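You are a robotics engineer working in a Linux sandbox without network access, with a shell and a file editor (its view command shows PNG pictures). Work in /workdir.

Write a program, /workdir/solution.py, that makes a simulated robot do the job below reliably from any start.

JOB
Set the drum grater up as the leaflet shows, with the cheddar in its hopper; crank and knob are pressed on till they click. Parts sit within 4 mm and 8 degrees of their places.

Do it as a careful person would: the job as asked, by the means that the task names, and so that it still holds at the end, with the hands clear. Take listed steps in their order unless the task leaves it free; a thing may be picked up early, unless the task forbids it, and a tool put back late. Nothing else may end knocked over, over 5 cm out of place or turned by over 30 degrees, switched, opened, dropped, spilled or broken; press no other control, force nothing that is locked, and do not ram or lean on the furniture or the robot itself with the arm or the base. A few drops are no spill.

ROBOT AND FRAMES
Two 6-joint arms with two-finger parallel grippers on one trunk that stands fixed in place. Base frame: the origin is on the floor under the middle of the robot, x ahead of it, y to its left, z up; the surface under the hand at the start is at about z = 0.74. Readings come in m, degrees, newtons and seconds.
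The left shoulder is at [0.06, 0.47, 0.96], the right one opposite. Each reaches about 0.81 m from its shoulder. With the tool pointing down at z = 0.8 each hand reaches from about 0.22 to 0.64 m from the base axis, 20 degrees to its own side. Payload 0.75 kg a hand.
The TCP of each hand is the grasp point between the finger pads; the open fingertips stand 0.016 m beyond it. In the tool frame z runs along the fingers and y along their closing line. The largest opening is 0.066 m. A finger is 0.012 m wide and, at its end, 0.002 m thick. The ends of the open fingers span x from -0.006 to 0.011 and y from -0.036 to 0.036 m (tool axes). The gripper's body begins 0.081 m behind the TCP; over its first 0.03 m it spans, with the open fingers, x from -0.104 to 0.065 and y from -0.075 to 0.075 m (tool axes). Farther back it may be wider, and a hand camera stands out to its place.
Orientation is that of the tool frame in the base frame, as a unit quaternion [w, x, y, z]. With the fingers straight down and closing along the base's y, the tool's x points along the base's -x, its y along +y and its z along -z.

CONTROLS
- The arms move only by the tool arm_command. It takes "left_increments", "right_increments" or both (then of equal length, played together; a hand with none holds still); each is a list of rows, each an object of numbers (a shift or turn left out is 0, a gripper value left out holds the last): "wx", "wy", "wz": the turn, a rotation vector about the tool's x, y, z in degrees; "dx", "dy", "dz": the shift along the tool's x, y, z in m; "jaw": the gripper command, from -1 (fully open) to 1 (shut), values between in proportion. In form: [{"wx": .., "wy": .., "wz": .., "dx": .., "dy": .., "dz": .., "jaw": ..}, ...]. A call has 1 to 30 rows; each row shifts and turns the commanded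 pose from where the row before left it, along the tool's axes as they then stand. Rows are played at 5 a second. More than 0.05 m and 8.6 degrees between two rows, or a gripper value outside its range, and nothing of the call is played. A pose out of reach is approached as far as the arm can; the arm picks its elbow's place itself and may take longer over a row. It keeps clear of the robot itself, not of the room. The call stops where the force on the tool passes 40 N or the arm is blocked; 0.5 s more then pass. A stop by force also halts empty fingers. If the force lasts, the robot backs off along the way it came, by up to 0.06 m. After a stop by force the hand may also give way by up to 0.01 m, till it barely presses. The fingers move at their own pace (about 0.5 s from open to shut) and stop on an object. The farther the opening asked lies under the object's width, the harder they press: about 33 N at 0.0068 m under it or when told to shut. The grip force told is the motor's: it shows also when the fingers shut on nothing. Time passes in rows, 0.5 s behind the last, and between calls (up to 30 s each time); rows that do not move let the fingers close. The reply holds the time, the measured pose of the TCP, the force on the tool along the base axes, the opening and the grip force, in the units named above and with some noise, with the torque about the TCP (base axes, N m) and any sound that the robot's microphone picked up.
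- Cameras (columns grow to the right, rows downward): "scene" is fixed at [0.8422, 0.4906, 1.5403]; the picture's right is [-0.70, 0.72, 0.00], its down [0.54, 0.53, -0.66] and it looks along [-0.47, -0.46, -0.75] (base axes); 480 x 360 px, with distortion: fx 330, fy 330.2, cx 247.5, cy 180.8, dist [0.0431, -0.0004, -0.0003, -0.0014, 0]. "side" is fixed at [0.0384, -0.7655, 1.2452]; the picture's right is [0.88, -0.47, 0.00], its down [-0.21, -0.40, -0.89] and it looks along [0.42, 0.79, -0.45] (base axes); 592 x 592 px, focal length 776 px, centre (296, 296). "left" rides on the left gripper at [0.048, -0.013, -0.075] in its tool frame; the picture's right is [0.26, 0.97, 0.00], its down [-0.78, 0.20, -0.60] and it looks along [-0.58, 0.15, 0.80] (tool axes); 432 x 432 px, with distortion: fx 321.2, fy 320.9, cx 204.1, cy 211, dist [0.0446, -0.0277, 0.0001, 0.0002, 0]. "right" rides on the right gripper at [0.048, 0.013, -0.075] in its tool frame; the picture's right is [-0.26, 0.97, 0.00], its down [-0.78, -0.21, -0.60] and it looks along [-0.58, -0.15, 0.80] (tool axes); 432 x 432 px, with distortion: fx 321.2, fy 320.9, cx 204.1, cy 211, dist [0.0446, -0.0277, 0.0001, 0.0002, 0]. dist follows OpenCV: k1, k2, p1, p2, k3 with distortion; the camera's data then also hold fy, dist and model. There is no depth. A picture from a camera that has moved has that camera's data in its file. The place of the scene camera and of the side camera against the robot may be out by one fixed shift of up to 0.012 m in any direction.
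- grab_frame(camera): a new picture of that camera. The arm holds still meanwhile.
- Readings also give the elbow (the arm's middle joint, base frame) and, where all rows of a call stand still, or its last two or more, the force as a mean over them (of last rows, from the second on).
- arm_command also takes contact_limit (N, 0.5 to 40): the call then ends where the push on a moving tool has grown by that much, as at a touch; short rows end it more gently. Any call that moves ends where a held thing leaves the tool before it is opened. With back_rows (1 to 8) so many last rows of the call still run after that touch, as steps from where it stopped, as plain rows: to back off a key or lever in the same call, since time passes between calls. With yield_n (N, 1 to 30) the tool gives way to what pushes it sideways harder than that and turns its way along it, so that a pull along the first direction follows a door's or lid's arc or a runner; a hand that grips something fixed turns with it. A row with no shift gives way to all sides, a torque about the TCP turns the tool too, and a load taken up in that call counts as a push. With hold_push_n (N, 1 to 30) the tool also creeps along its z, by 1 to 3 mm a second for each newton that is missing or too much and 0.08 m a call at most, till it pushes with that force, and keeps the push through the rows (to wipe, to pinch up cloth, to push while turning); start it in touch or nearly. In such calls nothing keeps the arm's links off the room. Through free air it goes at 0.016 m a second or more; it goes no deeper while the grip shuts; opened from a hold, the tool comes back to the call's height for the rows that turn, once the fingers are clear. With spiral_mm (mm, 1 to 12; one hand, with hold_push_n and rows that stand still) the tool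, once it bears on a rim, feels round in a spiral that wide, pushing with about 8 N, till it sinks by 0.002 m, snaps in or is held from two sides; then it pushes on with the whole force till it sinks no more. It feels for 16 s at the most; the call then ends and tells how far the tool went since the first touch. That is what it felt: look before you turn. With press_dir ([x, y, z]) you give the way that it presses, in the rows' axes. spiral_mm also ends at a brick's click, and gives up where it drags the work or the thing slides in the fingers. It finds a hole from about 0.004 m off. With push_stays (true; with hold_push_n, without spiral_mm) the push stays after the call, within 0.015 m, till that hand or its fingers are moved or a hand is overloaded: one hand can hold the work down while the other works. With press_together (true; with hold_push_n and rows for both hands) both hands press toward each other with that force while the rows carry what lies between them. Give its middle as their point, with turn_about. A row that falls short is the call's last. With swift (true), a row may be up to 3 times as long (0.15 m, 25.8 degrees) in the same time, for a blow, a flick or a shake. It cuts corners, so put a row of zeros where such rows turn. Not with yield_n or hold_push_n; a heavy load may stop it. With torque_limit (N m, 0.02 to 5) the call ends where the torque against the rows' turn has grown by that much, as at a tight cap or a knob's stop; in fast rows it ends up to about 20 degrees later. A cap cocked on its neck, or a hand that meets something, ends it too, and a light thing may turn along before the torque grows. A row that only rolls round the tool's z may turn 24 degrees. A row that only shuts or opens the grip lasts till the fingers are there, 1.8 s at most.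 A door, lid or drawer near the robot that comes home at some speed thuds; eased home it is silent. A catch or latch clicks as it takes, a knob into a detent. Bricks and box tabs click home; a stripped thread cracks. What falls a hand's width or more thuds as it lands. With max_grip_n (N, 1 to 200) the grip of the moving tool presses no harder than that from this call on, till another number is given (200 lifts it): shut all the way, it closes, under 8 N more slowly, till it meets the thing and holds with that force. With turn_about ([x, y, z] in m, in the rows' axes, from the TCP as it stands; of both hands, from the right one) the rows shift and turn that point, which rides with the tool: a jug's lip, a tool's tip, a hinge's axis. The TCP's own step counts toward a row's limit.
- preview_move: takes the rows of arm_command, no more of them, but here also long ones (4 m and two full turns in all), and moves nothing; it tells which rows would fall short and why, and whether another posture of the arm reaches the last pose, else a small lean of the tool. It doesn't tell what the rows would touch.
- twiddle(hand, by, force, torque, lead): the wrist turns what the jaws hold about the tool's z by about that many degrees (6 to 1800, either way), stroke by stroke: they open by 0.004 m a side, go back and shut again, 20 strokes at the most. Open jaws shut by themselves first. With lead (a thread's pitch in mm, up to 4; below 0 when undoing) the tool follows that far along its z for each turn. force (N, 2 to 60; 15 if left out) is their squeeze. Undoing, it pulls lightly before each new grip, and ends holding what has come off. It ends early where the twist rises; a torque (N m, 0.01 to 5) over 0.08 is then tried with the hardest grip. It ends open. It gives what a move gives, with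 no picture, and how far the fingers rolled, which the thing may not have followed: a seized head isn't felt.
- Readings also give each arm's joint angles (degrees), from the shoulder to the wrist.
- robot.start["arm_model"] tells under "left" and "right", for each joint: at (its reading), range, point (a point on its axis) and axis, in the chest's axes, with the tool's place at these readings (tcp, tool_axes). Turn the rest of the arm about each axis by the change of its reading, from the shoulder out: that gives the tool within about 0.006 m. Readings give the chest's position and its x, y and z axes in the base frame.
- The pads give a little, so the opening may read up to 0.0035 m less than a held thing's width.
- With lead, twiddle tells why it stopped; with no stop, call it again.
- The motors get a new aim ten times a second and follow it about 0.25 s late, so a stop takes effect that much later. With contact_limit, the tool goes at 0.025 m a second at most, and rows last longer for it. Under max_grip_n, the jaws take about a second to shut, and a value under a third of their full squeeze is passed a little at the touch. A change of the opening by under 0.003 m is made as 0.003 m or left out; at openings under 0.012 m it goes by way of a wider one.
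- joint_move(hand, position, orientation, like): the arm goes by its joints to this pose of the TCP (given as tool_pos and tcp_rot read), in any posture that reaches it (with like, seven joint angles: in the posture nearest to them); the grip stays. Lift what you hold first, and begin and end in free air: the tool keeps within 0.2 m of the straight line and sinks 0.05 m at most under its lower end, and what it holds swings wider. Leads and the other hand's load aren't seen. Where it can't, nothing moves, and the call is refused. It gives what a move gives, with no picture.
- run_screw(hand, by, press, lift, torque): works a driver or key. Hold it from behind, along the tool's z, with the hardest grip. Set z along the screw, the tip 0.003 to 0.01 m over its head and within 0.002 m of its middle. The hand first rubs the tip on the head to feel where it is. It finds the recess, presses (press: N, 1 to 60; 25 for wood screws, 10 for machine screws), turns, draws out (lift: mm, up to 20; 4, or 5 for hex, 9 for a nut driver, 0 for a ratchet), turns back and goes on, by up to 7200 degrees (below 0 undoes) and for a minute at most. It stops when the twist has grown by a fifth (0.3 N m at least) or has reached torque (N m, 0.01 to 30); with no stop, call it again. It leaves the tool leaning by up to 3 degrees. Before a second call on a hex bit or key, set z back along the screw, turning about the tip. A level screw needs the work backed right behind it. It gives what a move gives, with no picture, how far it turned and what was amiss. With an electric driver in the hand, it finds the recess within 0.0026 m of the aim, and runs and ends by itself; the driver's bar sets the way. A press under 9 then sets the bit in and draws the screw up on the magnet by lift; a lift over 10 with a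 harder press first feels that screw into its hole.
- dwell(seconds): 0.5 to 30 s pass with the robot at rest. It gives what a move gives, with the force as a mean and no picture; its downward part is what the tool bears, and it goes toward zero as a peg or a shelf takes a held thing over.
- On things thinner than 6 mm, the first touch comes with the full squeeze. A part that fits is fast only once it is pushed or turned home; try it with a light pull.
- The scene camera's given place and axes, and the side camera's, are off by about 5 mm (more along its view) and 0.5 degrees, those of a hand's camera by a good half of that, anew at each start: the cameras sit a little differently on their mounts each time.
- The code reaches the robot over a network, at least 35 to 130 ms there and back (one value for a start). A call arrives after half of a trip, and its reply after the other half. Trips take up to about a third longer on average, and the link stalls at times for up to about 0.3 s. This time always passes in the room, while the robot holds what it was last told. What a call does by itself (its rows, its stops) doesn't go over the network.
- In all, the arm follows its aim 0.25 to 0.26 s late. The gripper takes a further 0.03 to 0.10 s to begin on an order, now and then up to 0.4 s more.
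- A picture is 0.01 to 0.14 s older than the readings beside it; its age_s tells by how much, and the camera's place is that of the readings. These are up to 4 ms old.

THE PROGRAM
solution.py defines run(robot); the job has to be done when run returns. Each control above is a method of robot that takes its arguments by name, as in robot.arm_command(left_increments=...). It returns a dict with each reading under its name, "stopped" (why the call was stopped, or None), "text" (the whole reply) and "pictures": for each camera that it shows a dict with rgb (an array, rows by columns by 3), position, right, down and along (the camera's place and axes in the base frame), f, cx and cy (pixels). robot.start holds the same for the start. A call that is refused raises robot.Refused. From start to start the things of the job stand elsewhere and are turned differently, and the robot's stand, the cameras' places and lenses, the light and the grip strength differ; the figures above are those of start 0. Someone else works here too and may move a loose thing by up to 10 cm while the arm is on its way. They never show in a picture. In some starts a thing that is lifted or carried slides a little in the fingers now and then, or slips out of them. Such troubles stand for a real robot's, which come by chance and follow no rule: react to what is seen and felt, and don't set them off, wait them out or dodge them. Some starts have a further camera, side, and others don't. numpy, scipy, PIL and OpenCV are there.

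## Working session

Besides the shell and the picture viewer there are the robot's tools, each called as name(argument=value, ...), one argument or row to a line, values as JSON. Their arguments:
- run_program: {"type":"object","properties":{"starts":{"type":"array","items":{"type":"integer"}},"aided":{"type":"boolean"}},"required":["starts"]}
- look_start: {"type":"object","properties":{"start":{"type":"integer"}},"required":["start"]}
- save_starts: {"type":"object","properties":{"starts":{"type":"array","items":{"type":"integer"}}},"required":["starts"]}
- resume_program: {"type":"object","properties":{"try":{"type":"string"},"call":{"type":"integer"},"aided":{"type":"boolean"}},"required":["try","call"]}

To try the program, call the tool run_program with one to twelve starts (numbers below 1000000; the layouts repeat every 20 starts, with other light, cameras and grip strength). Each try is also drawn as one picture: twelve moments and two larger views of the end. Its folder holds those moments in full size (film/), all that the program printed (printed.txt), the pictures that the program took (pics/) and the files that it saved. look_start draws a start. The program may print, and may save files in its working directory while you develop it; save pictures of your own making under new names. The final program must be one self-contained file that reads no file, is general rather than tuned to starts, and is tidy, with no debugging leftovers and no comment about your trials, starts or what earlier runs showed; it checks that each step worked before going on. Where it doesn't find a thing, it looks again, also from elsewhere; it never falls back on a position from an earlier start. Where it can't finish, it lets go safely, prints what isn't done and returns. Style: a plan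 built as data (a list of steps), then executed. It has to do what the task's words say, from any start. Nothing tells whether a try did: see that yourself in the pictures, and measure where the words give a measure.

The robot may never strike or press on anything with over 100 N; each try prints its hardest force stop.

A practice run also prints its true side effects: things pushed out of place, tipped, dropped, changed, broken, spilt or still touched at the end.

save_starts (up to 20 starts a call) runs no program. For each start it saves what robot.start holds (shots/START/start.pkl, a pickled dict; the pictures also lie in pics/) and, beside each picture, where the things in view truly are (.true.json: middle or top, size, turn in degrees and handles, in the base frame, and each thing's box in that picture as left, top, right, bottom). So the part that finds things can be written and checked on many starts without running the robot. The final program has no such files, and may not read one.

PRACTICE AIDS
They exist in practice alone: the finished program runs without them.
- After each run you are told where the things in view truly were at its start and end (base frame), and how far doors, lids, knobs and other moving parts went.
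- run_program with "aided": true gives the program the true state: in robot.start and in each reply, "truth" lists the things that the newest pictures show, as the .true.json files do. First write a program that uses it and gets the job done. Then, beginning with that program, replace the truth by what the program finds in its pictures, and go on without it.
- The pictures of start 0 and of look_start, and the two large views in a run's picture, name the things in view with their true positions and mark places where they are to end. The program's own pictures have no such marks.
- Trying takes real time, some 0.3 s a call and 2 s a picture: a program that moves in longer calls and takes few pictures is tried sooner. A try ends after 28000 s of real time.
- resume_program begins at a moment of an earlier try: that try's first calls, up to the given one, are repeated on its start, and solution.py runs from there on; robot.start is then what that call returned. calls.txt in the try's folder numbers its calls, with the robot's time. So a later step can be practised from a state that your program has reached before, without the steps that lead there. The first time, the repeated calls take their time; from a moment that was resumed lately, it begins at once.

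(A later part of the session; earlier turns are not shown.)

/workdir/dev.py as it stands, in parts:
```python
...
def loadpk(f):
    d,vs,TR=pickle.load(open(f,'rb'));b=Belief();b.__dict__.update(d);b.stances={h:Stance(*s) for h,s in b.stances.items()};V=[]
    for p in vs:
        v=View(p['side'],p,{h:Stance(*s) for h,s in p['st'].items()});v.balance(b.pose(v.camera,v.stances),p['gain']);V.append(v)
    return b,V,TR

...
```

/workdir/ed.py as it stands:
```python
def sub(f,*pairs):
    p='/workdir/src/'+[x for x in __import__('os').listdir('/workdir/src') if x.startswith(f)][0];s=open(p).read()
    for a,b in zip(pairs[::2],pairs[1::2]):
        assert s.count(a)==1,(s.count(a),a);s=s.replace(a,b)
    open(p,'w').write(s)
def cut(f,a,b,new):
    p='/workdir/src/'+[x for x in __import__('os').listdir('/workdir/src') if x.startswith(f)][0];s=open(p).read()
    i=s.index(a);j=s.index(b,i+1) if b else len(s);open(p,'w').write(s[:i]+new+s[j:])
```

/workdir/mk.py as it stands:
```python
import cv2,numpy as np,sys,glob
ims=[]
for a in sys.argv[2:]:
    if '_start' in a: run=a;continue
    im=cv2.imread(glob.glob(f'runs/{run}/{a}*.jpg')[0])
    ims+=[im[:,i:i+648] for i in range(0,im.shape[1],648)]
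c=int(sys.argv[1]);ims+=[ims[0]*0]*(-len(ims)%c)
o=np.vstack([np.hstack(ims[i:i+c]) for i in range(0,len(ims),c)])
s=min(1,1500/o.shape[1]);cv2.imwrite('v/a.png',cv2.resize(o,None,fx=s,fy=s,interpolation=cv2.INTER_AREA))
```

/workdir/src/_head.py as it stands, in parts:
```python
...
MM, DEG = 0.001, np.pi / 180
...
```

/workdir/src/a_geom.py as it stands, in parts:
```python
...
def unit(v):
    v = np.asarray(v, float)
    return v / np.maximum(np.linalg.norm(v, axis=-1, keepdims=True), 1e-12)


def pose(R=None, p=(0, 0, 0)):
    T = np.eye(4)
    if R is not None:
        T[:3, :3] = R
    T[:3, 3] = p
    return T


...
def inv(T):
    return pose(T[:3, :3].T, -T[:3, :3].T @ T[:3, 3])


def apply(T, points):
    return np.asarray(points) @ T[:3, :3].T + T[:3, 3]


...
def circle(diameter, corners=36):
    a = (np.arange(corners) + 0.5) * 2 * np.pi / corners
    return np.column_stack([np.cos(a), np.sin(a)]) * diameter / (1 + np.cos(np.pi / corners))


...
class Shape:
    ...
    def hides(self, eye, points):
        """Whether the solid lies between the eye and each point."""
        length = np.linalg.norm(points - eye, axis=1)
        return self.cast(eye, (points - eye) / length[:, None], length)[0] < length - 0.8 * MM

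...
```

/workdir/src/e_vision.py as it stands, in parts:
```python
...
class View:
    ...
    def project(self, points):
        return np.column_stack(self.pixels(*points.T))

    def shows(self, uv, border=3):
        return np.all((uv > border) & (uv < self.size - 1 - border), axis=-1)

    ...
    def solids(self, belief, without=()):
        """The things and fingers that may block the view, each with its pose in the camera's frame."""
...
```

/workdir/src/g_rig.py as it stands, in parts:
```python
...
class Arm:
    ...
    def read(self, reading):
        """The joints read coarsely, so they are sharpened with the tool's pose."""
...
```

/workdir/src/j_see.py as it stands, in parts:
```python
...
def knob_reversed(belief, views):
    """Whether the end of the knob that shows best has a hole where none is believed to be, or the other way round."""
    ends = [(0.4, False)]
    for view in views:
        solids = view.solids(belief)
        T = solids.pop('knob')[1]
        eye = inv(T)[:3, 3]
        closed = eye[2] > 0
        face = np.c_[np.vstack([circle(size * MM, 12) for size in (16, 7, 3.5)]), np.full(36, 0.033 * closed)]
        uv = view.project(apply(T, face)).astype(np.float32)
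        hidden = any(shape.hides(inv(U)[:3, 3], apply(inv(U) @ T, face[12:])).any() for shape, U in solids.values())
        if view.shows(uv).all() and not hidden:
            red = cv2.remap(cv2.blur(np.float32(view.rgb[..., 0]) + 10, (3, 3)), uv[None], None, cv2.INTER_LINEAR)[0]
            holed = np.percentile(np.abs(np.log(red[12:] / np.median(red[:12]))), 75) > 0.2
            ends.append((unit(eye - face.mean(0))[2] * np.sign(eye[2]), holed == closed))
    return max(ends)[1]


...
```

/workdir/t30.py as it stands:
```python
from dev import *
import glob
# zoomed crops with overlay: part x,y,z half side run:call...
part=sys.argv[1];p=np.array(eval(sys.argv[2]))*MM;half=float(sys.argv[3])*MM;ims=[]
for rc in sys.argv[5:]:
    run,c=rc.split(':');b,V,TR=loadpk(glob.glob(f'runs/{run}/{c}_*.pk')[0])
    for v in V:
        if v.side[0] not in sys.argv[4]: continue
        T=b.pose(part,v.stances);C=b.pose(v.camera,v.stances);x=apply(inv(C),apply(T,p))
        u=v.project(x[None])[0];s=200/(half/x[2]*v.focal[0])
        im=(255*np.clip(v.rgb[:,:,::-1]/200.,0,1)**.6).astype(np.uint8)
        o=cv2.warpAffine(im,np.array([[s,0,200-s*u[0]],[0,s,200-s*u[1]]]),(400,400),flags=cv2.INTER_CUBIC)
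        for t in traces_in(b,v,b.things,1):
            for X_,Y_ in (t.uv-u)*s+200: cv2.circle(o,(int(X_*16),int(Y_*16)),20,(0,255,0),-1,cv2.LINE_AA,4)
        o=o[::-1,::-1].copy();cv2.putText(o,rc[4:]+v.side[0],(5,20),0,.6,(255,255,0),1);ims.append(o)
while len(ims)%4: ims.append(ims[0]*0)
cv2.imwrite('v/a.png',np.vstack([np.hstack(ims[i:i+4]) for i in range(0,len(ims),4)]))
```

run_program(
  starts=[44,29,30,32,33,34,36,37],
  aided=true,
)

```text
start 44: the program ran to its end; ended at 970 s after 491 calls; force stops 0; side effects: none; picture: runs/032_start44/film.png
truly, at the start (base frame, m): grater base middle [0.415, 0.054, 0.757], turned 89.0 degrees; grater post middle [0.437, -0.096, 0.791], turned -36.0 degrees; grater barrel middle [0.299, 0.28, 0.798], turned -101.0 degrees; grating drum middle [0.297, 0.434, 0.779], turned 83.0 degrees; grater hopper middle [0.454, -0.237, 0.778], turned 18.0 degrees; cheddar block middle [0.355, -0.218, 0.773], turned 173.0 degrees; grater pusher middle [0.323, -0.302, 0.782], turned 36.0 degrees; small blue bowl middle [0.446, 0.338, 0.775], turned 127.0 degrees; grater crank middle [0.296, -0.126, 0.764], turned 0.0 degrees; grater knob middle [0.282, -0.208, 0.764], turned 0.0 degrees; prep board middle [0.348, -0.217, 0.746], turned -90.0 degrees; grater leaflet middle [0.622, 0.001, 0.873], turned -85.0 degrees; prep board middle [0.349, 0.379, 0.75], turned -97.0 degrees
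truly, at the end (base frame, m): grater base middle [0.387, 0.023, 0.757], turned -97.0 degrees; grater post middle [0.383, -0.017, 0.791], turned -7.0 degrees; grater barrel middle [0.383, -0.02, 0.86], turned -97.0 degrees; grating drum middle [0.382, -0.021, 0.863], turned 170.0 degrees; grater hopper middle [0.384, -0.016, 0.922], turned 173.0 degrees; cheddar block middle [0.385, -0.015, 0.909], turned 83.0 degrees; grater pusher middle [0.385, -0.016, 0.96], turned -97.0 degrees; small blue bowl middle [0.392, 0.06, 0.775], turned 60.0 degrees; grater crank middle [0.375, -0.076, 0.832], turned 169.0 degrees; grater knob middle [0.372, -0.087, 0.801], turned -8.0 degrees; prep board middle [0.349, 0.379, 0.75], turned -97.0 degrees; prep board middle [0.349, -0.217, 0.746], turned -90.0 degrees
Trouble: the way is out of reach
Trouble: the base is no longer where it was
The grater is set up.

start 29: the program ran to its end; ended at 951 s after 436 calls; force stops 0; side effects: none; picture: runs/032_start29/film.png
truly, at the start (base frame, m): grater base middle [0.462, -0.04, 0.757], turned -92.0 degrees; grater post middle [0.432, -0.202, 0.791], turned -82.0 degrees; grater barrel middle [0.483, 0.23, 0.798], turned 82.0 degrees; grating drum middle [0.356, 0.272, 0.779], turned 89.0 degrees; grater hopper middle [0.495, -0.325, 0.778], turned -19.0 degrees; cheddar block middle [0.395, -0.352, 0.773], turned -22.0 degrees; grater pusher middle [0.454, -0.403, 0.782], turned -92.0 degrees; small blue bowl middle [0.358, 0.14, 0.775], turned 74.0 degrees; grater crank middle [0.341, -0.217, 0.764], turned -2.0 degrees; grater knob middle [0.325, -0.298, 0.764], turned -2.0 degrees; prep board middle [0.391, -0.309, 0.746], turned -92.0 degrees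; prep board middle [0.414, 0.224, 0.75], turned -91.0 degrees; grater leaflet middle [0.666, -0.033, 0.873], turned -86.0 degrees
truly, at the end (base frame, m): grater base middle [0.393, -0.025, 0.757], turned -88.0 degrees; grater post middle [0.395, -0.066, 0.791], turned 2.0 degrees; grater barrel middle [0.395, -0.069, 0.86], turned -88.0 degrees; grating drum middle [0.395, -0.068, 0.863], turned 179.0 degrees; grater hopper middle [0.396, -0.065, 0.922], turned -88.0 degrees; cheddar block middle [0.396, -0.064, 0.909], turned -88.0 degrees; grater pusher middle [0.396, -0.065, 0.96], turned -178.0 degrees; small blue bowl middle [0.392, 0.012, 0.775], turned -142.0 degrees; grater crank middle [0.396, -0.124, 0.832], turned 178.0 degrees; grater knob middle [0.396, -0.136, 0.801], turned -179.0 degrees; prep board middle [0.391, -0.309, 0.746], turned -92.0 degrees; prep board middle [0.414, 0.224, 0.75], turned -91.0 degrees
The grater is set up.

start 30: the program ran to its end; ended at 887 s after 429 calls; force stops 0; side effects: none; picture: runs/032_start30/film.png
truly, at the start (base frame, m): grater base middle [0.463, 0.153, 0.757], turned -105.0 degrees; grater post middle [0.549, -0.023, 0.762], turned -90.0 degrees; grater barrel middle [0.39, 0.32, 0.798], turned -21.0 degrees; grating drum middle [0.324, 0.475, 0.779], turned 84.0 degrees; grater hopper middle [0.444, -0.142, 0.778], turned 59.0 degrees; cheddar block middle [0.341, -0.18, 0.773], turned -44.0 degrees; grater pusher middle [0.456, -0.219, 0.782], turned -92.0 degrees; small blue bowl middle [0.484, 0.535, 0.775], turned -73.0 degrees; grater crank middle [0.343, -0.034, 0.764], turned -2.0 degrees; grater knob middle [0.327, -0.115, 0.764], turned -2.0 degrees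; prep board middle [0.393, -0.125, 0.746], turned -92.0 degrees; prep board middle [0.376, 0.421, 0.75], turned -96.0 degrees; grater leaflet middle [0.675, 0.155, 0.873], turned -90.0 degrees
truly, at the end (base frame, m): grater base middle [0.388, 0.126, 0.757], turned -88.0 degrees; grater post middle [0.39, 0.087, 0.791], turned 2.0 degrees; grater barrel middle [0.39, 0.083, 0.86], turned -88.0 degrees; grating drum middle [0.391, 0.083, 0.863], turned 180.0 degrees; grater hopper middle [0.39, 0.087, 0.922], turned -178.0 degrees; cheddar block middle [0.389, 0.086, 0.909], turned 92.0 degrees; grater pusher middle [0.389, 0.087, 0.96], turned -88.0 degrees; small blue bowl middle [0.387, 0.163, 0.775], turned 58.0 degrees; grater crank middle [0.391, 0.027, 0.832], turned 179.0 degrees; grater knob middle [0.391, 0.016, 0.801], turned 2.0 degrees; prep board middle [0.376, 0.421, 0.75], turned -96.0 degrees
The grater is set up.

start 32: the program ran to its end; ended at 962 s after 448 calls; force stops 0; side effects: none; picture: runs/032_start32/film.png
truly, at the start (base frame, m): grater base middle [0.481, 0.009, 0.757], turned -99.0 degrees; grater post middle [0.484, -0.102, 0.763], turned 175.0 degrees; grater barrel middle [0.398, 0.393, 0.798], turned -176.0 degrees; grating drum middle [0.304, 0.318, 0.779], turned 93.0 degrees; grater hopper middle [0.469, -0.355, 0.778], turned 61.0 degrees; cheddar block middle [0.317, -0.317, 0.773], turned 114.0 degrees; grater pusher middle [0.389, -0.371, 0.782], turned 8.0 degrees; small blue bowl middle [0.318, 0.165, 0.775], turned -179.0 degrees; grater crank middle [0.349, -0.173, 0.764], turned -5.0 degrees; grater knob middle [0.33, -0.253, 0.764], turned -5.0 degrees; prep board middle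 [0.395, -0.267, 0.746], turned -95.0 degrees; prep board middle [0.364, 0.273, 0.75], turned -87.0 degrees; grater leaflet middle [0.673, 0.016, 0.873], turned -93.0 degrees
truly, at the end (base frame, m): grater base middle [0.383, 0.029, 0.757], turned -91.0 degrees; grater post middle [0.382, -0.012, 0.791], turned 179.0 degrees; grater barrel middle [0.382, -0.015, 0.86], turned -91.0 degrees; grating drum middle [0.382, -0.016, 0.863], turned 172.0 degrees; grater hopper middle [0.382, -0.011, 0.922], turned -1.0 degrees; cheddar block middle [0.384, -0.01, 0.909], turned -1.0 degrees; grater pusher middle [0.383, -0.01, 0.96], turned -91.0 degrees; small blue bowl middle [0.384, 0.066, 0.775], turned -34.0 degrees; grater crank middle [0.381, -0.071, 0.832], turned 171.0 degrees; grater knob middle [0.381, -0.083, 0.801], turned 0.0 degrees; prep board middle [0.364, 0.273, 0.75], turned -87.0 degrees; prep board middle [0.394, -0.268, 0.746], turned -95.0 degrees
The grater is set up.

start 33: the program ran to its end; ended at 916 s after 446 calls; force stops 0; side effects: none; picture: runs/032_start33/film.png
truly, at the start (base frame, m): grater base middle [0.458, 0.113, 0.757], turned -95.0 degrees; grater post middle [0.538, 0.004, 0.756], turned -128.0 degrees; grater barrel middle [0.377, 0.312, 0.798], turned -73.0 degrees; grating drum middle [0.295, 0.426, 0.779], turned 90.0 degrees; grater hopper middle [0.403, -0.162, 0.778], turned 126.0 degrees; cheddar block middle [0.306, -0.233, 0.773], turned -7.0 degrees; grater pusher middle [0.465, -0.259, 0.782], turned -90.0 degrees; small blue bowl middle [0.427, 0.495, 0.775], turned -27.0 degrees; grater crank middle [0.346, -0.077, 0.764], turned 0.0 degrees; grater knob middle [0.333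, -0.159, 0.764], turned 0.0 degrees; prep board middle [0.399, -0.167, 0.746], turned -90.0 degrees; prep board middle [0.353, 0.378, 0.75], turned -90.0 degrees; grater leaflet middle [0.672, 0.105, 0.873], turned -90.0 degrees
truly, at the end (base frame, m): grater base middle [0.388, 0.082, 0.757], turned -90.0 degrees; grater post middle [0.389, 0.042, 0.791], turned -91.0 degrees; grater barrel middle [0.389, 0.039, 0.86], turned -91.0 degrees; grating drum middle [0.389, 0.038, 0.863], turned 170.0 degrees; grater hopper middle [0.389, 0.043, 0.922], turned -91.0 degrees; cheddar block middle [0.388, 0.044, 0.909], turned 179.0 degrees; grater pusher middle [0.388, 0.043, 0.96], turned 89.0 degrees; small blue bowl middle [0.389, 0.12, 0.775], turned 71.0 degrees; grater crank middle [0.388, -0.017, 0.832], turned 164.0 degrees; grater knob middle [0.387, -0.029, 0.801], turned 169.0 degrees; prep board middle [0.353, 0.378, 0.75], turned -90.0 degrees
The grater is set up.

start 34: the program ran to its end; ended at 1081 s after 538 calls; force stops 0; side effects: none; picture: runs/032_start34/film.png
truly, at the start (base frame, m): grater base middle [0.478, 0.089, 0.757], turned -103.0 degrees; grater post middle [0.434, -0.109, 0.791], turned 127.0 degrees; grater barrel middle [0.504, 0.318, 0.798], turned -142.0 degrees; grating drum middle [0.35, 0.434, 0.779], turned 83.0 degrees; grater hopper middle [0.528, -0.159, 0.775], turned -136.0 degrees; cheddar block middle [0.431, -0.195, 0.773], turned -58.0 degrees; grater pusher middle [0.445, -0.258, 0.782], turned -91.0 degrees; small blue bowl middle [0.365, 0.293, 0.775], turned -56.0 degrees; grater crank middle [0.341, -0.084, 0.764], turned 4.0 degrees; grater knob middle [0.334, -0.167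, 0.764], turned 5.0 degrees; prep board middle [0.401, -0.17, 0.746], turned -86.0 degrees; prep board middle [0.402, 0.379, 0.75], turned -97.0 degrees; grater leaflet middle [0.671, 0.1, 0.873], turned -92.0 degrees
truly, at the end (base frame, m): grater base middle [0.38, 0.072, 0.757], turned -94.0 degrees; grater post middle [0.378, 0.032, 0.791], turned 176.0 degrees; grater barrel middle [0.378, 0.028, 0.86], turned -94.0 degrees; grating drum middle [0.378, 0.028, 0.863], turned 164.0 degrees; grater hopper middle [0.377, 0.033, 0.922], turned -94.0 degrees; cheddar block middle [0.377, 0.034, 0.909], turned 86.0 degrees; grater pusher middle [0.376, 0.033, 0.96], turned 86.0 degrees; small blue bowl middle [0.384, 0.109, 0.775], turned 98.0 degrees; grater crank middle [0.373, -0.027, 0.832], turned 158.0 degrees; grater knob middle [0.372, -0.039, 0.801], turned -4.0 degrees; prep board middle [0.401, 0.379, 0.75], turned -97.0 degrees
Trouble: the arm stopped: stopped in row 8 (left hand): the held thing left the tool; the commanded pose is now the measured one
Trouble: the barrel has shifted in the fingers
Trouble: the grater is no longer as it was
The grater is set up.

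start 36: the program ran to its end; ended at 998 s after 474 calls; force stops 0; side effects: none; picture: runs/032_start36/film.png
truly, at the start (base frame, m): grater base middle [0.427, 0.108, 0.757], turned -99.0 degrees; grater post middle [0.35, -0.006, 0.756], turned -79.0 degrees; grater barrel middle [0.376, 0.307, 0.798], turned 16.0 degrees; grating drum middle [0.335, 0.463, 0.779], turned 81.0 degrees; grater hopper middle [0.419, -0.166, 0.778], turned 27.0 degrees; cheddar block middle [0.44, -0.221, 0.773], turned -74.0 degrees; grater pusher middle [0.513, -0.262, 0.782], turned 100.0 degrees; small blue bowl middle [0.465, 0.51, 0.775], turned -91.0 degrees; grater crank middle [0.318, -0.117, 0.764], turned 15.0 degrees; grater knob middle [0.327, -0.199, 0.764], turned 15.0 degrees; prep board middle [0.393, -0.191, 0.746], turned -75.0 degrees; prep board middle [0.385, 0.407, 0.75], turned -99.0 degrees; grater leaflet middle [0.674, 0.034, 0.873], turned -85.0 degrees
truly, at the end (base frame, m): grater base middle [0.383, 0.062, 0.757], turned -88.0 degrees; grater post middle [0.385, 0.022, 0.791], turned -178.0 degrees; grater barrel middle [0.385, 0.019, 0.86], turned -88.0 degrees; grating drum middle [0.385, 0.018, 0.863], turned 178.0 degrees; grater hopper middle [0.385, 0.023, 0.922], turned 2.0 degrees; cheddar block middle [0.384, 0.021, 0.909], turned 92.0 degrees; grater pusher middle [0.384, 0.023, 0.96], turned -88.0 degrees; small blue bowl middle [0.382, 0.1, 0.775], turned 27.0 degrees; grater crank middle [0.387, -0.037, 0.832], turned 176.0 degrees; grater knob middle [0.387, -0.049, 0.801], turned 3.0 degrees; prep board middle [0.385, 0.407, 0.75], turned -99.0 degrees; prep board middle [0.393, -0.191, 0.746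], turned -75.0 degrees
Trouble: the base is no longer where it was
The grater is set up.

start 37: the program ran to its end; ended at 791 s after 402 calls; force stops 0; side effects: none; picture: runs/032_start37/film.png
truly, at the start (base frame, m): grater base middle [0.494, 0.047, 0.757], turned -101.0 degrees; grater post middle [0.451, -0.195, 0.791], turned 150.0 degrees; grater barrel middle [0.429, 0.253, 0.798], turned 63.0 degrees; grating drum middle [0.371, 0.391, 0.779], turned 82.0 degrees; grater hopper middle [0.544, -0.239, 0.778], turned -30.0 degrees; cheddar block middle [0.346, -0.263, 0.773], turned 130.0 degrees; grater pusher middle [0.462, -0.315, 0.782], turned 107.0 degrees; small blue bowl middle [0.563, 0.425, 0.772], turned -147.0 degrees; grater crank middle [0.406, -0.124, 0.764], turned -5.0 degrees; grater knob middle [0.386, -0.204, 0.764], turned -5.0 degrees; prep board middle [0.451, -0.218, 0.746], turned -95.0 degrees; prep board middle [0.422, 0.336, 0.75], turned -98.0 degrees
truly, at the end (base frame, m): grater base middle [0.388, 0.035, 0.757], turned -92.0 degrees; grater post middle [0.386, -0.005, 0.791], turned 178.0 degrees; grater barrel middle [0.386, -0.008, 0.86], turned -92.0 degrees; grating drum middle [0.386, -0.009, 0.863], turned -1.0 degrees; grater hopper middle [0.386, -0.004, 0.922], turned -3.0 degrees; cheddar block middle [0.385, -0.003, 0.909], turned -3.0 degrees; grater pusher middle [0.384, -0.003, 0.96], turned -3.0 degrees; small blue bowl middle [0.39, 0.073, 0.775], turned -148.0 degrees; grater crank middle [0.384, -0.064, 0.832], turned 0.0 degrees; grater knob middle [0.385, -0.076, 0.801], turned -2.0 degrees; prep board middle [0.422, 0.336, 0.75], turned -98.0 degrees;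 prep board middle [0.451, -0.218, 0.746], turned -95.0 degrees
The grater is set up.
```

```bash
cd /workdir; cp -r src old/src_032; cat > sm2.py <<'EOF'
import sys,glob,re
for d in sorted(glob.glob(f'runs/{sys.argv[1]}_*')):
    t=open(d+'/log.txt').read();o=[]
    for l in t.split('\n'):
        if l.startswith(('MISS','TROUBLE','doubt','REVERSED','CROWDED')): o.append(re.sub(r'the arm stopped: stopped in row \d+|; the commanded.*|the ','',l).strip()[:70].replace('TROUBLE','T'))
        if l.startswith('SWING'): o.append('sw%.0f'%float(l.split()[1]))
        if l.startswith('SCORE'):
            w=sorted(((sum(int(x)**2 for x in m[1:])**.5,m[0]) for m in re.findall(r'(\w+) (-?\d+),(-?\d+),(-?\d+)',l)),reverse=True)
            o.append('WORST '+' '.join(f'{n} {v:.1f}' for v,n in w[:2]))
    print(d[9:],'; '.join(o))
EOF
python3 sm2.py 032; python3 sm2.py 031 | sed 's/ .*WORST//' | tr '\n' ';'
```

```text
start29 CROWDED 99; doubt pusher; sw2; sw-1; WORST cheddar 2.2 pusher 2.0
start30 sw5; sw-1; WORST knob 1.7 drum 1.7
start32 REVERSED; REVERSED; sw-1; WORST cheddar 2.2 pusher 1.4
start33 sw6; sw-1; WORST cheddar 2.0 knob 1.7
start34 T 119  (left hand): held thing left tool; T 180 barrel has shifted in fingers; doubt barrel; T 258 grater is no longer as it was; doubt barrel; sw4; sw-0; WORST cheddar 2.0 pusher 1.4
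start36 doubt pusher; T 73 base is no longer where it was; doubt base; sw-0; WORST hopper 1.4 crank 1.4
start37 MISS drum 1; sw1; WORST pusher 3.6 cheddar 2.8
start44 T 40 way is out of reach; T 43 base is no longer where it was; doubt base; sw2; sw-1; WORST cheddar 3.6 pusher 3.2
start22 cheddar 2.8 knob 1.7;start24 pusher 2.2 cheddar 2.2;start25 knob 2.2 crank 2.2;start26 cheddar 2.8 pusher 2.2;start27 cheddar 2.2 knob 1.4;start28 knob 3.3 crank 3.3;start31 knob 3.3 crank 2.4;start35 knob 2.2 drum 1.7;
```

```bash
cd /workdir && python3 - <<'EOF'
import re,glob,numpy as np,collections
R=collections.defaultdict(list)
for f in glob.glob('/workdir/runs/03?_*/log.txt'):
    l=[l for l in open(f) if l.startswith('SCORE')][0]
    for m in re.findall(r'(\w+) (-?\d+),(-?\d+),(-?\d+)',l): R[m[0]].append(list(map(int,m[1:])))
for k,v in R.items(): print(k,np.mean(v,0).round(1),np.std(v,0).round(1),np.linalg.norm(v,axis=1).max().round(1))
EOF
grep -n -e REVERSED -B3 -A2 runs/032_start32/log.txt | cut -c1-200; grep -B7 -A3 -e "TROUBLE 258" -e "TROUBLE 180" runs/032_start34/log.txt | grep -v steer | cut -c1-220; grep -B3 -A5 "^doubt pusher" runs/032_start29/log.txt | cut -c1-220;  grep -n "bearings.*pusher:0.[0-3]" runs/032_start29/log.txt runs/032_start36/log.txt | cut -c1-220
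```

```text
bowl [0.6 0.5 0. ] [0.5 0.5 0. ] 1.4
post [-0.1  0.3  0. ] [0.7 0.6 0. ] 1.4
barrel [-0.5  0.4  0. ] [0.6 0.6 0. ] 1.4
drum [-0.4  0.4 -1. ] [0.8 0.6 0. ] 2.4
crank [ 0.  0. -1.] [0.6 1.  0. ] 3.3
knob [-0.3 -0.2 -1. ] [0.8 1.3 0. ] 3.3
hopper [-0.6  0.6  0. ] [0.6 0.8 0. ] 2.2
cheddar [-1.   0.3  0. ] [1.3 1.4 0. ] 3.6
pusher [-1.   0.3  0. ] [0.6 1.4 0. ] 3.6
312-  bearings left board:0.86/4 right board:0.82/62 cheddar:0.84/68 hopper:0.51/20 base:0.88/11 post:0.80/1 crank:0.85/6 right:0.82/72
313-  choose knob [0.62 0.78 0.79]
314-  track knob 0.65/38 rival 0.79 [0.54 0.7 ] [ 0.23 -0.33  0.76 -1.54  0.14  0.36] [  1.45 179.07]
315:REVERSED
316- examine 289 knob True knob[0.7 0.  0.6] tilt 90.1/90
317-plan knob [(0), (1)] right [(1.65), (1.56)] tool [-0.14 -0.33 -0.93] [-0.01  0.34 -0.94] 0.024
--
323- gripped knob 0.0225 0.024 33.0
324-  bearings right board:0.98/7 cheddar:0.82/18 right:0.85/27
325-  track knob 0.62/41 rival 0.61 [0.51 0.52] [-0.34  0.17  0.82  0.74 -0.05 -0.11] [0.04 0.04]
326:REVERSED
327- observe 298 ['right'] lost [] crank[-0.  -0.5  0.9] tilt 89.8/90 knob[-1.  -4.2 -1.5] tilt 87.5/90
328-plan knob [(0), (3), (1)] right [(0.0), (1.63), (1.54), (1.56)] tool [-0.13 -0.39 -0.91] [ 0.18 -0.32 -0.93] 0.0225
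== state barrel call 173 t 382.5 cpu 79 wall 512
  bearings left board:0.74/26 right board:0.73/16 drum:0.69/34 crank:0.32/11 base:0.67/54 bowl:0.75/61 post:0.74/43 left:0.78/25 right:0.89/36
  track barrel 0.28/311 rival 0.30 [0.15 0.29] [ 3.53 -0.79  0.88 -0.48 -2.65 -0.2 ] [3.33 8.75]
 observe 178 ['left', 'right'] lost ['barrel'] post[-0.2 -0.   0.3] tilt 0.1/0 barrel[ 0.2 25.3 -7.5] tilt 0.3/4
  bearings left board:0.61/27 right board:0.75/16 drum:0.65/34 crank:0.29/10 base:0.68/54 bowl:0.74/61 post:0.74/43 left:0.79/25 right:0.90/36
  track barrel 0.30/306 rival 0.29 [0.21 0.29] [ 4.82 -1.02  1.25 -0.41 -4.11 -0.02] [15.89 18.75]
 observe 180 ['left', 'right'] lost ['barrel'] post[-0.2 -0.   0.3] tilt 0.1/0 barrel[ 0.2 25.4 -8.3] tilt 0.3/4
TROUBLE 180 the barrel has shifted in the fingers 
== state barrel call 181 t 405.1 cpu 84 wall 546
doubt barrel
plan barrel [(0), (296)] left [(0.0), (1.5)] tool [-0.01 -0.49 -0.87] [-0.43 -0.25 -0.87] 0.0476
--
   stroke [-1.87  0.    0.   -1.71  1.98  0.  ] [ 0.07  1.   -0.02]
   short drum 0.068 [-0.28 -0.29  6.77] [-2.7  4.7 -0.5]
   given way [-0.11 -1.39  0.04  1.46  0.19  0.17]
  bearings left board:0.70/12 right board:0.78/10 base:0.42/41 bowl:0.35/80 barrel:0.39/163 left:0.89/30 right:0.89/36
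  track drum 0.72/118 rival 0.72 [0.57 0.57] [-0.2   0.03 -0.35 -1.27  0.03 -0.15] [0.08 0.08]
 observe 257 ['left', 'right'] lost [] barrel[-3.6  8.9  0.6] tilt 0.1/3 drum[-0.   0.3  0.9] tilt 89.0/90
TROUBLE 258 the grater is no longer as it was 
== state drum call 259 t 551.6 cpu 105 wall 722
doubt barrel
  bearings right board:0.67/11 drum:0.73/40 crank:0.71/7 right:0.86/36
 observe 250 ['left', 'right'] lost [] drum[-0.3 -1.7  0.6] tilt 90.7/90 crank[-0.6 -0.1  0.9] tilt 89.1/90
SLID crank [-0.51  1.15  1.92  2.39 -1.59 -0.21]
== state crank call 250 t 544.4 cpu 96 wall 707
doubt pusher
  bearings left board:0.86/4 right board:0.88/91 cheddar:0.93/52 knob:0.91/7 hopper:0.53/237 base:0.90/13 bowl:0.96/2 post:0.83/1 barrel:0.77/8 crank:0.76/16 right:0.90/105
  found pusher [0.71 0.68 0.68 0.68]
  choose pusher [0.79 0.38 0.79 0.37 0.79 0.39 0.79 0.37]
  bearings right board:0.96/38 cheddar:0.92/52 hopper:0.53/106 right:0.91/70
  choose pusher [0.84 0.32 0.32]
runs/032_start29/log.txt:248:  bearings left board:0.98/2 right board:0.71/16 pusher:0.20/9 hopper:0.28/4 base:0.74/25 bowl:0.93/12 post:0.97/5 barrel:0.76/138 drum:0.83/15 left:0.77/36 right:0.67/28
runs/032_start29/log.txt:251:  bearings right board:0.67/15 cheddar:0.23/1 pusher:0.13/16 hopper:0.28/9 base:0.72/25 bowl:0.93/13 post:0.98/5 barrel:0.73/143 drum:0.85/14 left:0.76/36 right:0.69/28
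runs/032_start36/log.txt:290:  bearings left board:0.85/14 right board:0.81/19 cheddar:0.30/5 hopper:0.46/21 pusher:0.28/4 base:0.85/30 bowl:0.81/31 post:0.97/8 barrel:0.74/123 drum:0.80/14 left:0.73/35 right:0.63/29
runs/032_start36/log.txt:293:  bearings left board:0.88/11 right board:0.77/15 cheddar:0.32/9 hopper:0.48/15 pusher:0.29/8 base:0.79/29 bowl:0.82/33 post:0.97/6 barrel:0.74/126 drum:0.71/12 left:0.74/35 right:0.67/29
```

```bash
cd /workdir && ls runs/032_start32/*knob.pk | tr '\n' ' '; python3 t30.py knob 0,0,16 28 rl $(ls runs/032_start32/*_knob.pk | head -8 | sed -E 's#runs/([^/]*)/([0-9]*)_.*#\1:\2#')
```

```text
runs/032_start32/289_examine_knob.pk runs/032_start32/292_obs_knob.pk runs/032_start32/298_obs_knob.pk runs/032_start32/300_obs_knob.pk runs/032_start32/309_examine_knob.pk runs/032_start32/312_obs_knob.pk runs/032_start32/317_obs_knob.pk runs/032_start32/321_obs_knob.pk runs/032_start32/324_obs_knob.pk runs/032_start32/338_obs_knob.pk runs/032_start32/354_examine_knob.pk runs/032_start32/445_examine_knob.pk 
```

View /workdir/v/a.png

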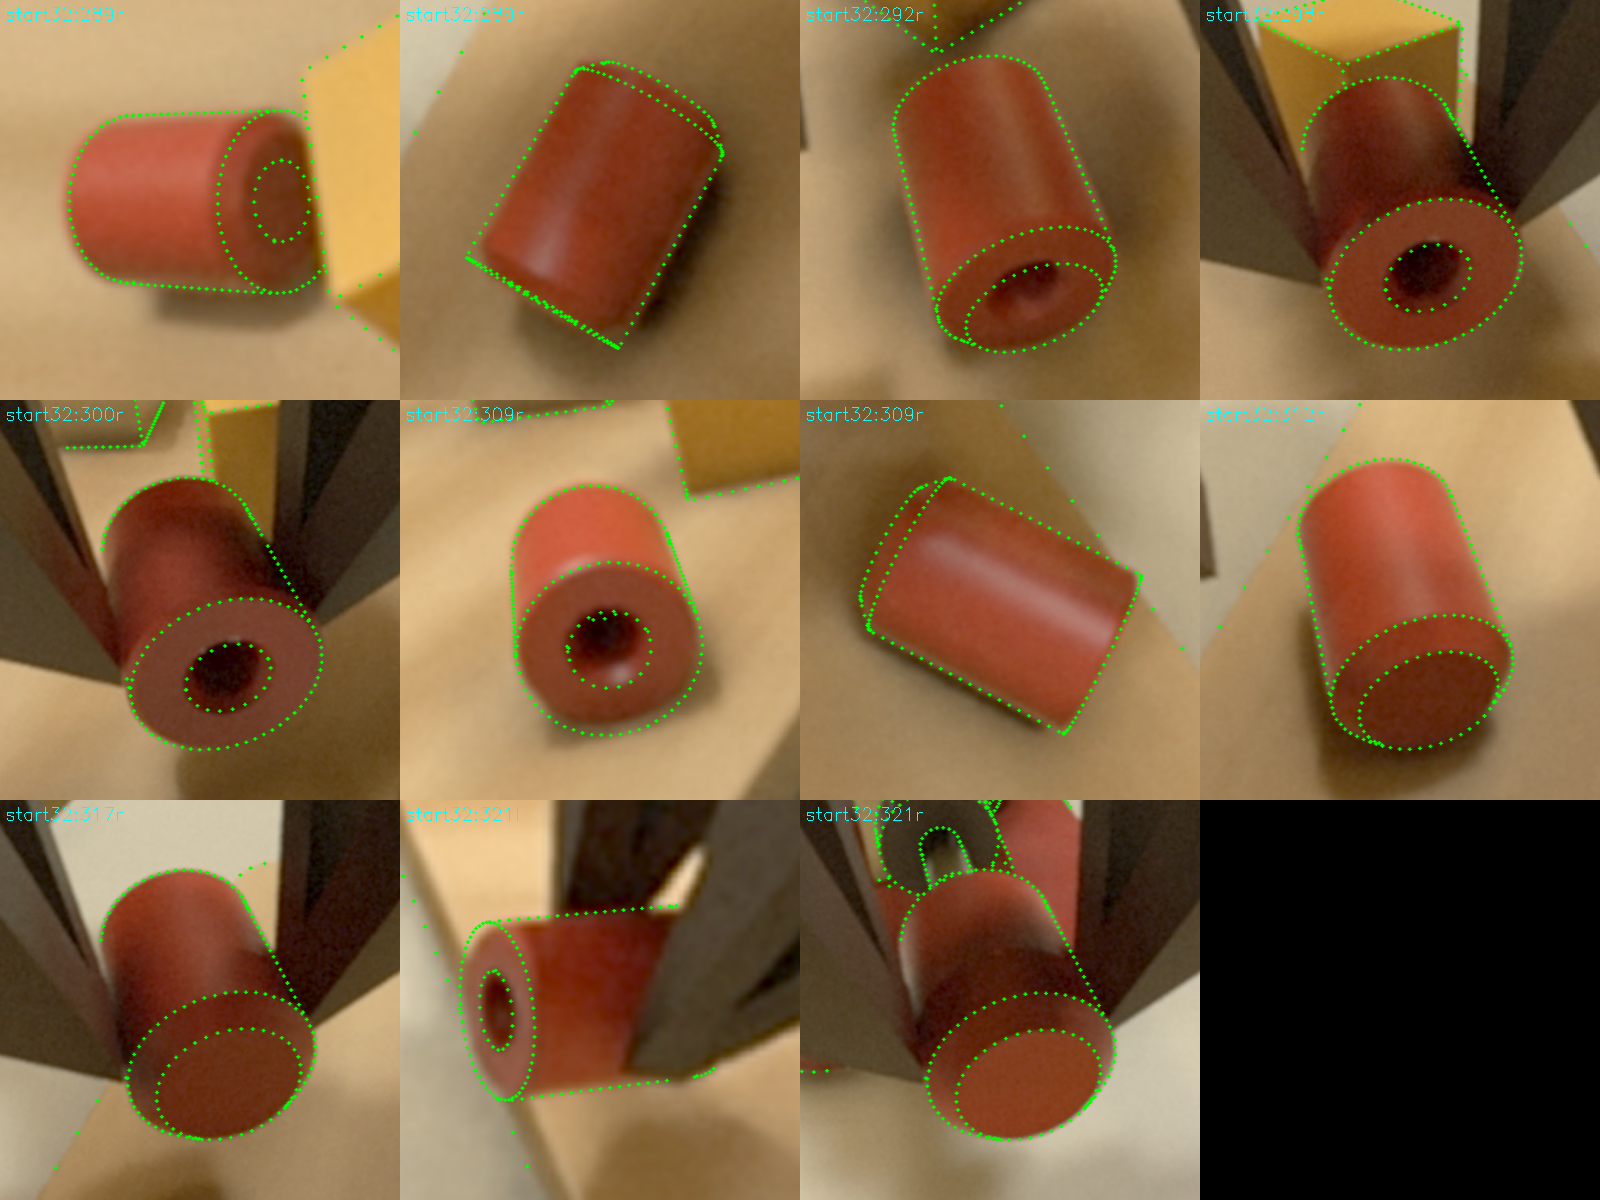

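```bash
cd /workdir && cat > t31.py <<'EOF'
from dev import *
import glob
def end_faces(b,v):
    T=inv(b.pose(v.camera,v.stances))@b.pose('knob',v.stances)
    eye=inv(T)[:3,3]
    z=0 if eye[2]<0.0165 else 0.033
    cos=abs(unit(eye-Z*z)[2])
    if 0<eye[2]<0.033: return z,0,0,0
    P=apply(T,np.c_[np.vstack([circle(d*MM,12) for d in (16,7,3.5)]),np.full(36,z)])
    uv=v.project(P)
    hid=~v.shows(uv)
    for s,U in v.solids(b,['knob']).values():
        hid|=s.hides(inv(U)[:3,3],apply(inv(U),P))
    red=cv2.remap(cv2.blur(v.rgb[...,0].astype(np.float32),(3,3)),uv[None].astype(np.float32),None,cv2.INTER_LINEAR)[0]+10
    return z,cos,np.percentile(red[12:],10)/np.median(red[:12]),hid.mean()
H=[];C=[]
for f in sorted(glob.glob('runs/02[4-9]_*/*knob.pk')+glob.glob('runs/03*/*knob.pk')):
    b,V,TR=loadpk(f)
    if 'knob' not in b or b.parent['knob']=='crank': continue
    for v in V:
        r=end_faces(b,v)
        if r[1]>0.4 and r[3]==0:
            if '29_start4' in f or 'start32/29' in f or 'start32/289' in f: print('HC'[r[0]>0],int(r[1]*10),int(r[2]*100),end='; ')
            else: (C if r[0] else H).append(int(r[2]*100))
print();print(len(H),sorted(H)[-12:],len(C),sorted(C)[:12])
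EOF
python3 t31.py; python3 mk.py 2 032_start34 178 257
```

```text
H 8 96; C 5 54; C 6 32; H 6 96; C 7 32; C 7 32; H 6 83; C 7 33; C 7 32; C 7 33; H 5 73; C 7 35; C 7 32; C 7 32; C 7 41; C 8 31; C 5 48; C 6 42; H 5 95; C 6 52; H 4 96; C 6 37; H 4 95; C 6 40; H 4 96; C 6 38; H 4 99; C 6 39; C 6 27; C 4 96; H 6 24; 
31 [34, 34, 36, 38, 39, 41, 44, 44, 44, 45, 46, 47] 153 [89, 89, 90, 91, 91, 92, 93, 93, 93, 93, 94, 94]
```

View /workdir/v/a.png

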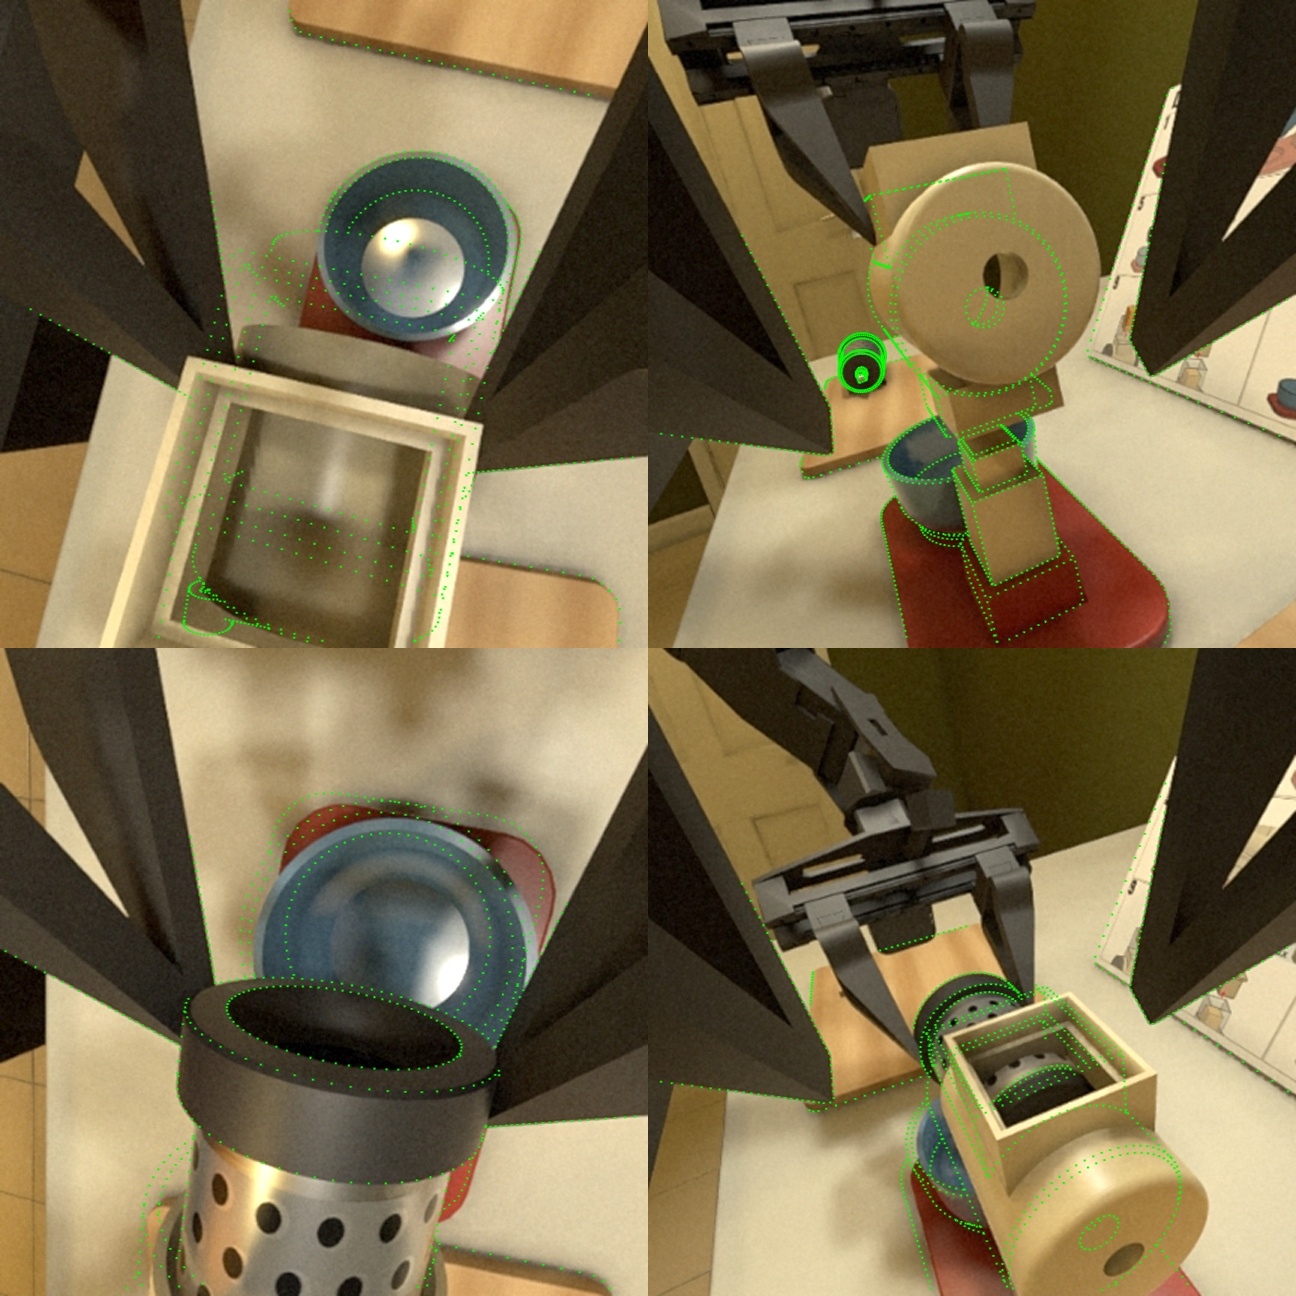

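```bash
cd /workdir && cat > e.py <<'EOF'
from ed import *
sub('j_', "apply(inv(U) @ T, face[12:])", "apply(inv(U) @ T, face)",
"holed = np.percentile(np.abs(np.log(red[12:] / np.median(red[:12]))), 75) > 0.2", "holed = np.percentile(red[12:], 10) < 0.68 * np.median(red[:12])")
EOF
python3 e.py; cat > t37.py <<'EOF'
import re,glob,numpy as np,sys
for d in sorted(glob.glob(f'runs/{sys.argv[1]}_*')):
    L=open(d+'/log.txt').read().split('\n');o='';on=False
    f=lambda l,k=0:np.array(re.findall(r'\[([^\]]*)\]',l)[k].replace("'",'').replace(',','').split(),float)
    for i,l in enumerate(L):
        if l.startswith('== state'): on='drum' in l
        if not on: continue
        if 'steer' in l: st=f(l)
        if 'stroke' in l: sk=f(l,1)
        if 'short drum' in l:
            v=f(l);g=l.split()[2];o+=f" |{g[-2:]}"+(f" e{st[0]:.1f},{st[1]:.1f}" if g!='0' else '')+f" ({v[0]:.1f},{v[1]:.1f},{v[2]:.1f})"
        if 'given way' in l: v=f(l);o+=f" g{v[1]:.1f}/{v[3]:.1f}"
        m=re.search(r'observe.*barrel\[([^\]]*)\] tilt (\S+)',l)
        if m and o: o+=f" T{m[2]}"
    print(d[5:].replace('start',''),o)
EOF
python3 t37.py '03?'
```

```text
030_0  |68 e-0.1,-0.4 (-2.1,0.8,8.1) g-0.1/0.3 T0.9/2 |21 e-0.8,-0.5 (-1.5,-0.8,8.2) g-2.5/2.1 |0 (-1.4,0.4,2.0) g-1.4/1.1 T0.5/0
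030_1  |68 e0.1,-0.6 (0.3,1.8,7.4) g-1.0/1.2 T0.6/1 |21 e-0.6,-0.4 (-1.0,2.5,5.6) g-1.6/2.2 |0 (-0.8,2.9,1.8) g-1.2/2.2 T0.2/0
030_19  |68 e0.3,-0.2 (0.4,0.2,7.1) g-0.0/-0.1 T0.2/0 |21 e-0.3,0.2 (0.5,0.2,8.6) g-2.3/0.1 |0 (0.2,0.1,2.2) g-1.8/0.7 T0.2/0
030_3  |68 e0.4,-0.3 (0.1,0.9,7.2) g-1.2/1.1 T0.6/1 |21 e-0.3,0.2 (0.1,1.0,4.4) g-2.4/2.5 T1.2/2 |21 e-0.5,0.1 (-1.2,0.2,5.0) g-1.8/1.6 |0 (1.2,3.9,0.0) g-3.4/3.9 |0 (0.4,3.3,6.3) g-3.1/3.4 T0.5/0
030_4  |68 e-0.1,-0.5 (0.2,-0.1,7.5) g-0.2/-0.1 T0.2/0 |21 e0.2,0.1 (0.9,-1.6,7.1) g0.2/0.3 |0 (-1.6,-1.1,2.5) g-1.6/1.2 T0.1/0
030_9  |68 e0.5,-0.2 (0.8,1.6,6.3) g-0.5/0.5 T0.5/1 |21 e0.1,-0.5 (-1.7,0.9,7.4) g-0.7/1.2 |0 (1.5,1.1,2.1) g-0.8/1.2 T0.2/0
031_22  |68 e-0.1,0.6 (-0.9,-0.5,5.7) g-2.0/1.3 T0.3/0 |21 e-0.1,-0.1 (-0.3,-1.3,7.8) g-0.6/0.9 |0 (-0.7,-0.8,2.2) g-1.8/1.2 T0.2/0
031_24  |68 e-0.5,-0.4 (-0.3,0.6,6.2) g-2.0/2.5 T0.2/4 T0.1/0 T0.2/0 |68 e0.2,0.2 (1.2,-0.4,8.7) g0.2/-0.0 T0.3/1 |21 e0.5,0.7 (1.4,-0.1,7.1) g-0.8/-0.0 |0 (-0.8,-1.0,2.3) g-1.8/1.2 T0.1/0
031_25  |68 e0.6,0.5 (1.1,0.5,7.6) g-2.0/1.4 T0.4/1 |21 e0.5,-0.5 (-0.4,0.1,7.1) g0.2/0.3 |0 (-0.2,0.3,2.1) g-0.8/1.1 T0.3/0
031_26  |68 e0.5,-0.2 (0.2,-0.1,8.4) g-0.1/0.0 T0.2/1 |21 e-0.6,0.1 (-0.5,-1.1,8.3) g-0.4/0.6 |0 (0.1,-0.6,1.6) g-1.1/0.9 T0.0/0
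031_27  |68 e0.1,-0.6 (0.3,0.3,8.3) g-0.2/-0.0 T0.3/0 |21 e0.0,-0.0 (1.0,-0.9,8.3) g-0.5/0.4 |0 (-0.3,-0.8,1.5) g-1.2/0.8 T0.1/0
031_28  |68 e-0.2,-0.2 (-1.1,0.8,7.5) g-1.7/1.0 T0.4/1 |21 e-0.2,-0.5 (-2.2,0.5,7.9) g-0.7/0.5 |0 (-2.3,0.2,1.5) g-0.7/0.4 T0.2/0
031_31  |68 e-0.2,0.6 (0.6,-0.8,7.3) g-1.7/2.0 T0.5/1 |21 e0.2,-0.2 (-2.0,1.3,8.6) g1.2/-0.6 |0 (0.8,1.6,3.4) g-1.2/1.8 T0.3/0
031_35  |68 e-0.1,0.5 (0.5,0.7,7.4) g-1.3/2.5 T0.6/1 |21 e-0.5,-1.0 (1.0,2.2,5.9) g-2.7/1.3 |0 (1.4,3.3,2.0) g-2.5/3.4 |0 (-0.4,2.6,6.8) g-2.7/3.5 T0.5/0
032_29  |68 e-0.0,-0.3 (-0.3,2.0,7.5) g-2.3/2.4 T0.7/1 |21 e-0.7,-0.2 (-1.7,0.8,6.2) g0.9/0.2 |0 (0.3,1.7,2.1) g-0.6/1.6 T0.2/0
032_30  |68 e0.1,0.1 (0.7,-0.6,7.4) g0.4/0.1 T0.2/0 |21 e-0.1,0.3 (0.2,-0.0,8.3) g-0.9/-0.2 |0 (-0.6,-0.3,2.3) g-1.2/1.1 T0.2/0
032_32  |68 e0.2,-0.1 (0.7,-0.9,7.4) g0.0/-0.0 T0.2/0 |21 e-0.4,0.7 (1.1,-1.1,7.9) g-0.2/0.1 |0 (-0.2,-0.3,2.3) g-1.8/1.0 T0.2/0
032_33  |68 e-0.3,-0.2 (-1.0,-0.8,8.1) g-0.1/-0.0 T0.8/1 |21 e0.3,0.3 (1.0,-0.2,7.6) g1.1/-0.7 |0 (-1.8,-0.3,1.2) g-0.7/0.9 T0.3/0
032_34  |68 e0.7,-0.1 (-0.3,-0.3,6.8) g-1.4/1.5 T0.1/3 T0.1/0 T0.2/0 |68 e0.3,0.2 (-0.5,0.5,7.2) g-1.9/1.4 T0.5/1 |21 e-0.5,0.8 (-0.0,-1.2,7.3) g-0.8/0.4 |0 (-0.3,-0.3,2.3) g-2.3/0.9 T0.4/0
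032_36  |68 e-0.1,-0.2 (0.3,-0.5,7.3) g-1.9/1.3 T0.2/0 |21 e0.1,-0.2 (0.6,0.2,7.4) g-0.8/0.8 |0 (0.4,-0.0,2.2) g-1.3/1.1 T0.2/0
032_37  |68 e0.3,-0.7 (0.1,-0.4,6.4) g-1.7/1.7 T0.3/0 |21 e-0.2,1.1 (-1.0,-1.1,4.9) g-3.5/0.0 T0.2/0 |21 e0.5,0.2 (1.5,-0.7,8.6) g-0.1/0.0 |0 (0.8,-0.4,2.0) g-1.2/1.0 T0.2/0
032_44  |68 e-0.3,-0.7 (-0.5,-0.7,6.8) g-1.7/0.9 T0.2/1 |21 e-0.4,0.5 (0.6,-0.8,7.8) g-0.1/-0.8 |0 (0.7,-1.0,1.6) g-1.2/1.1 T0.1/0
```

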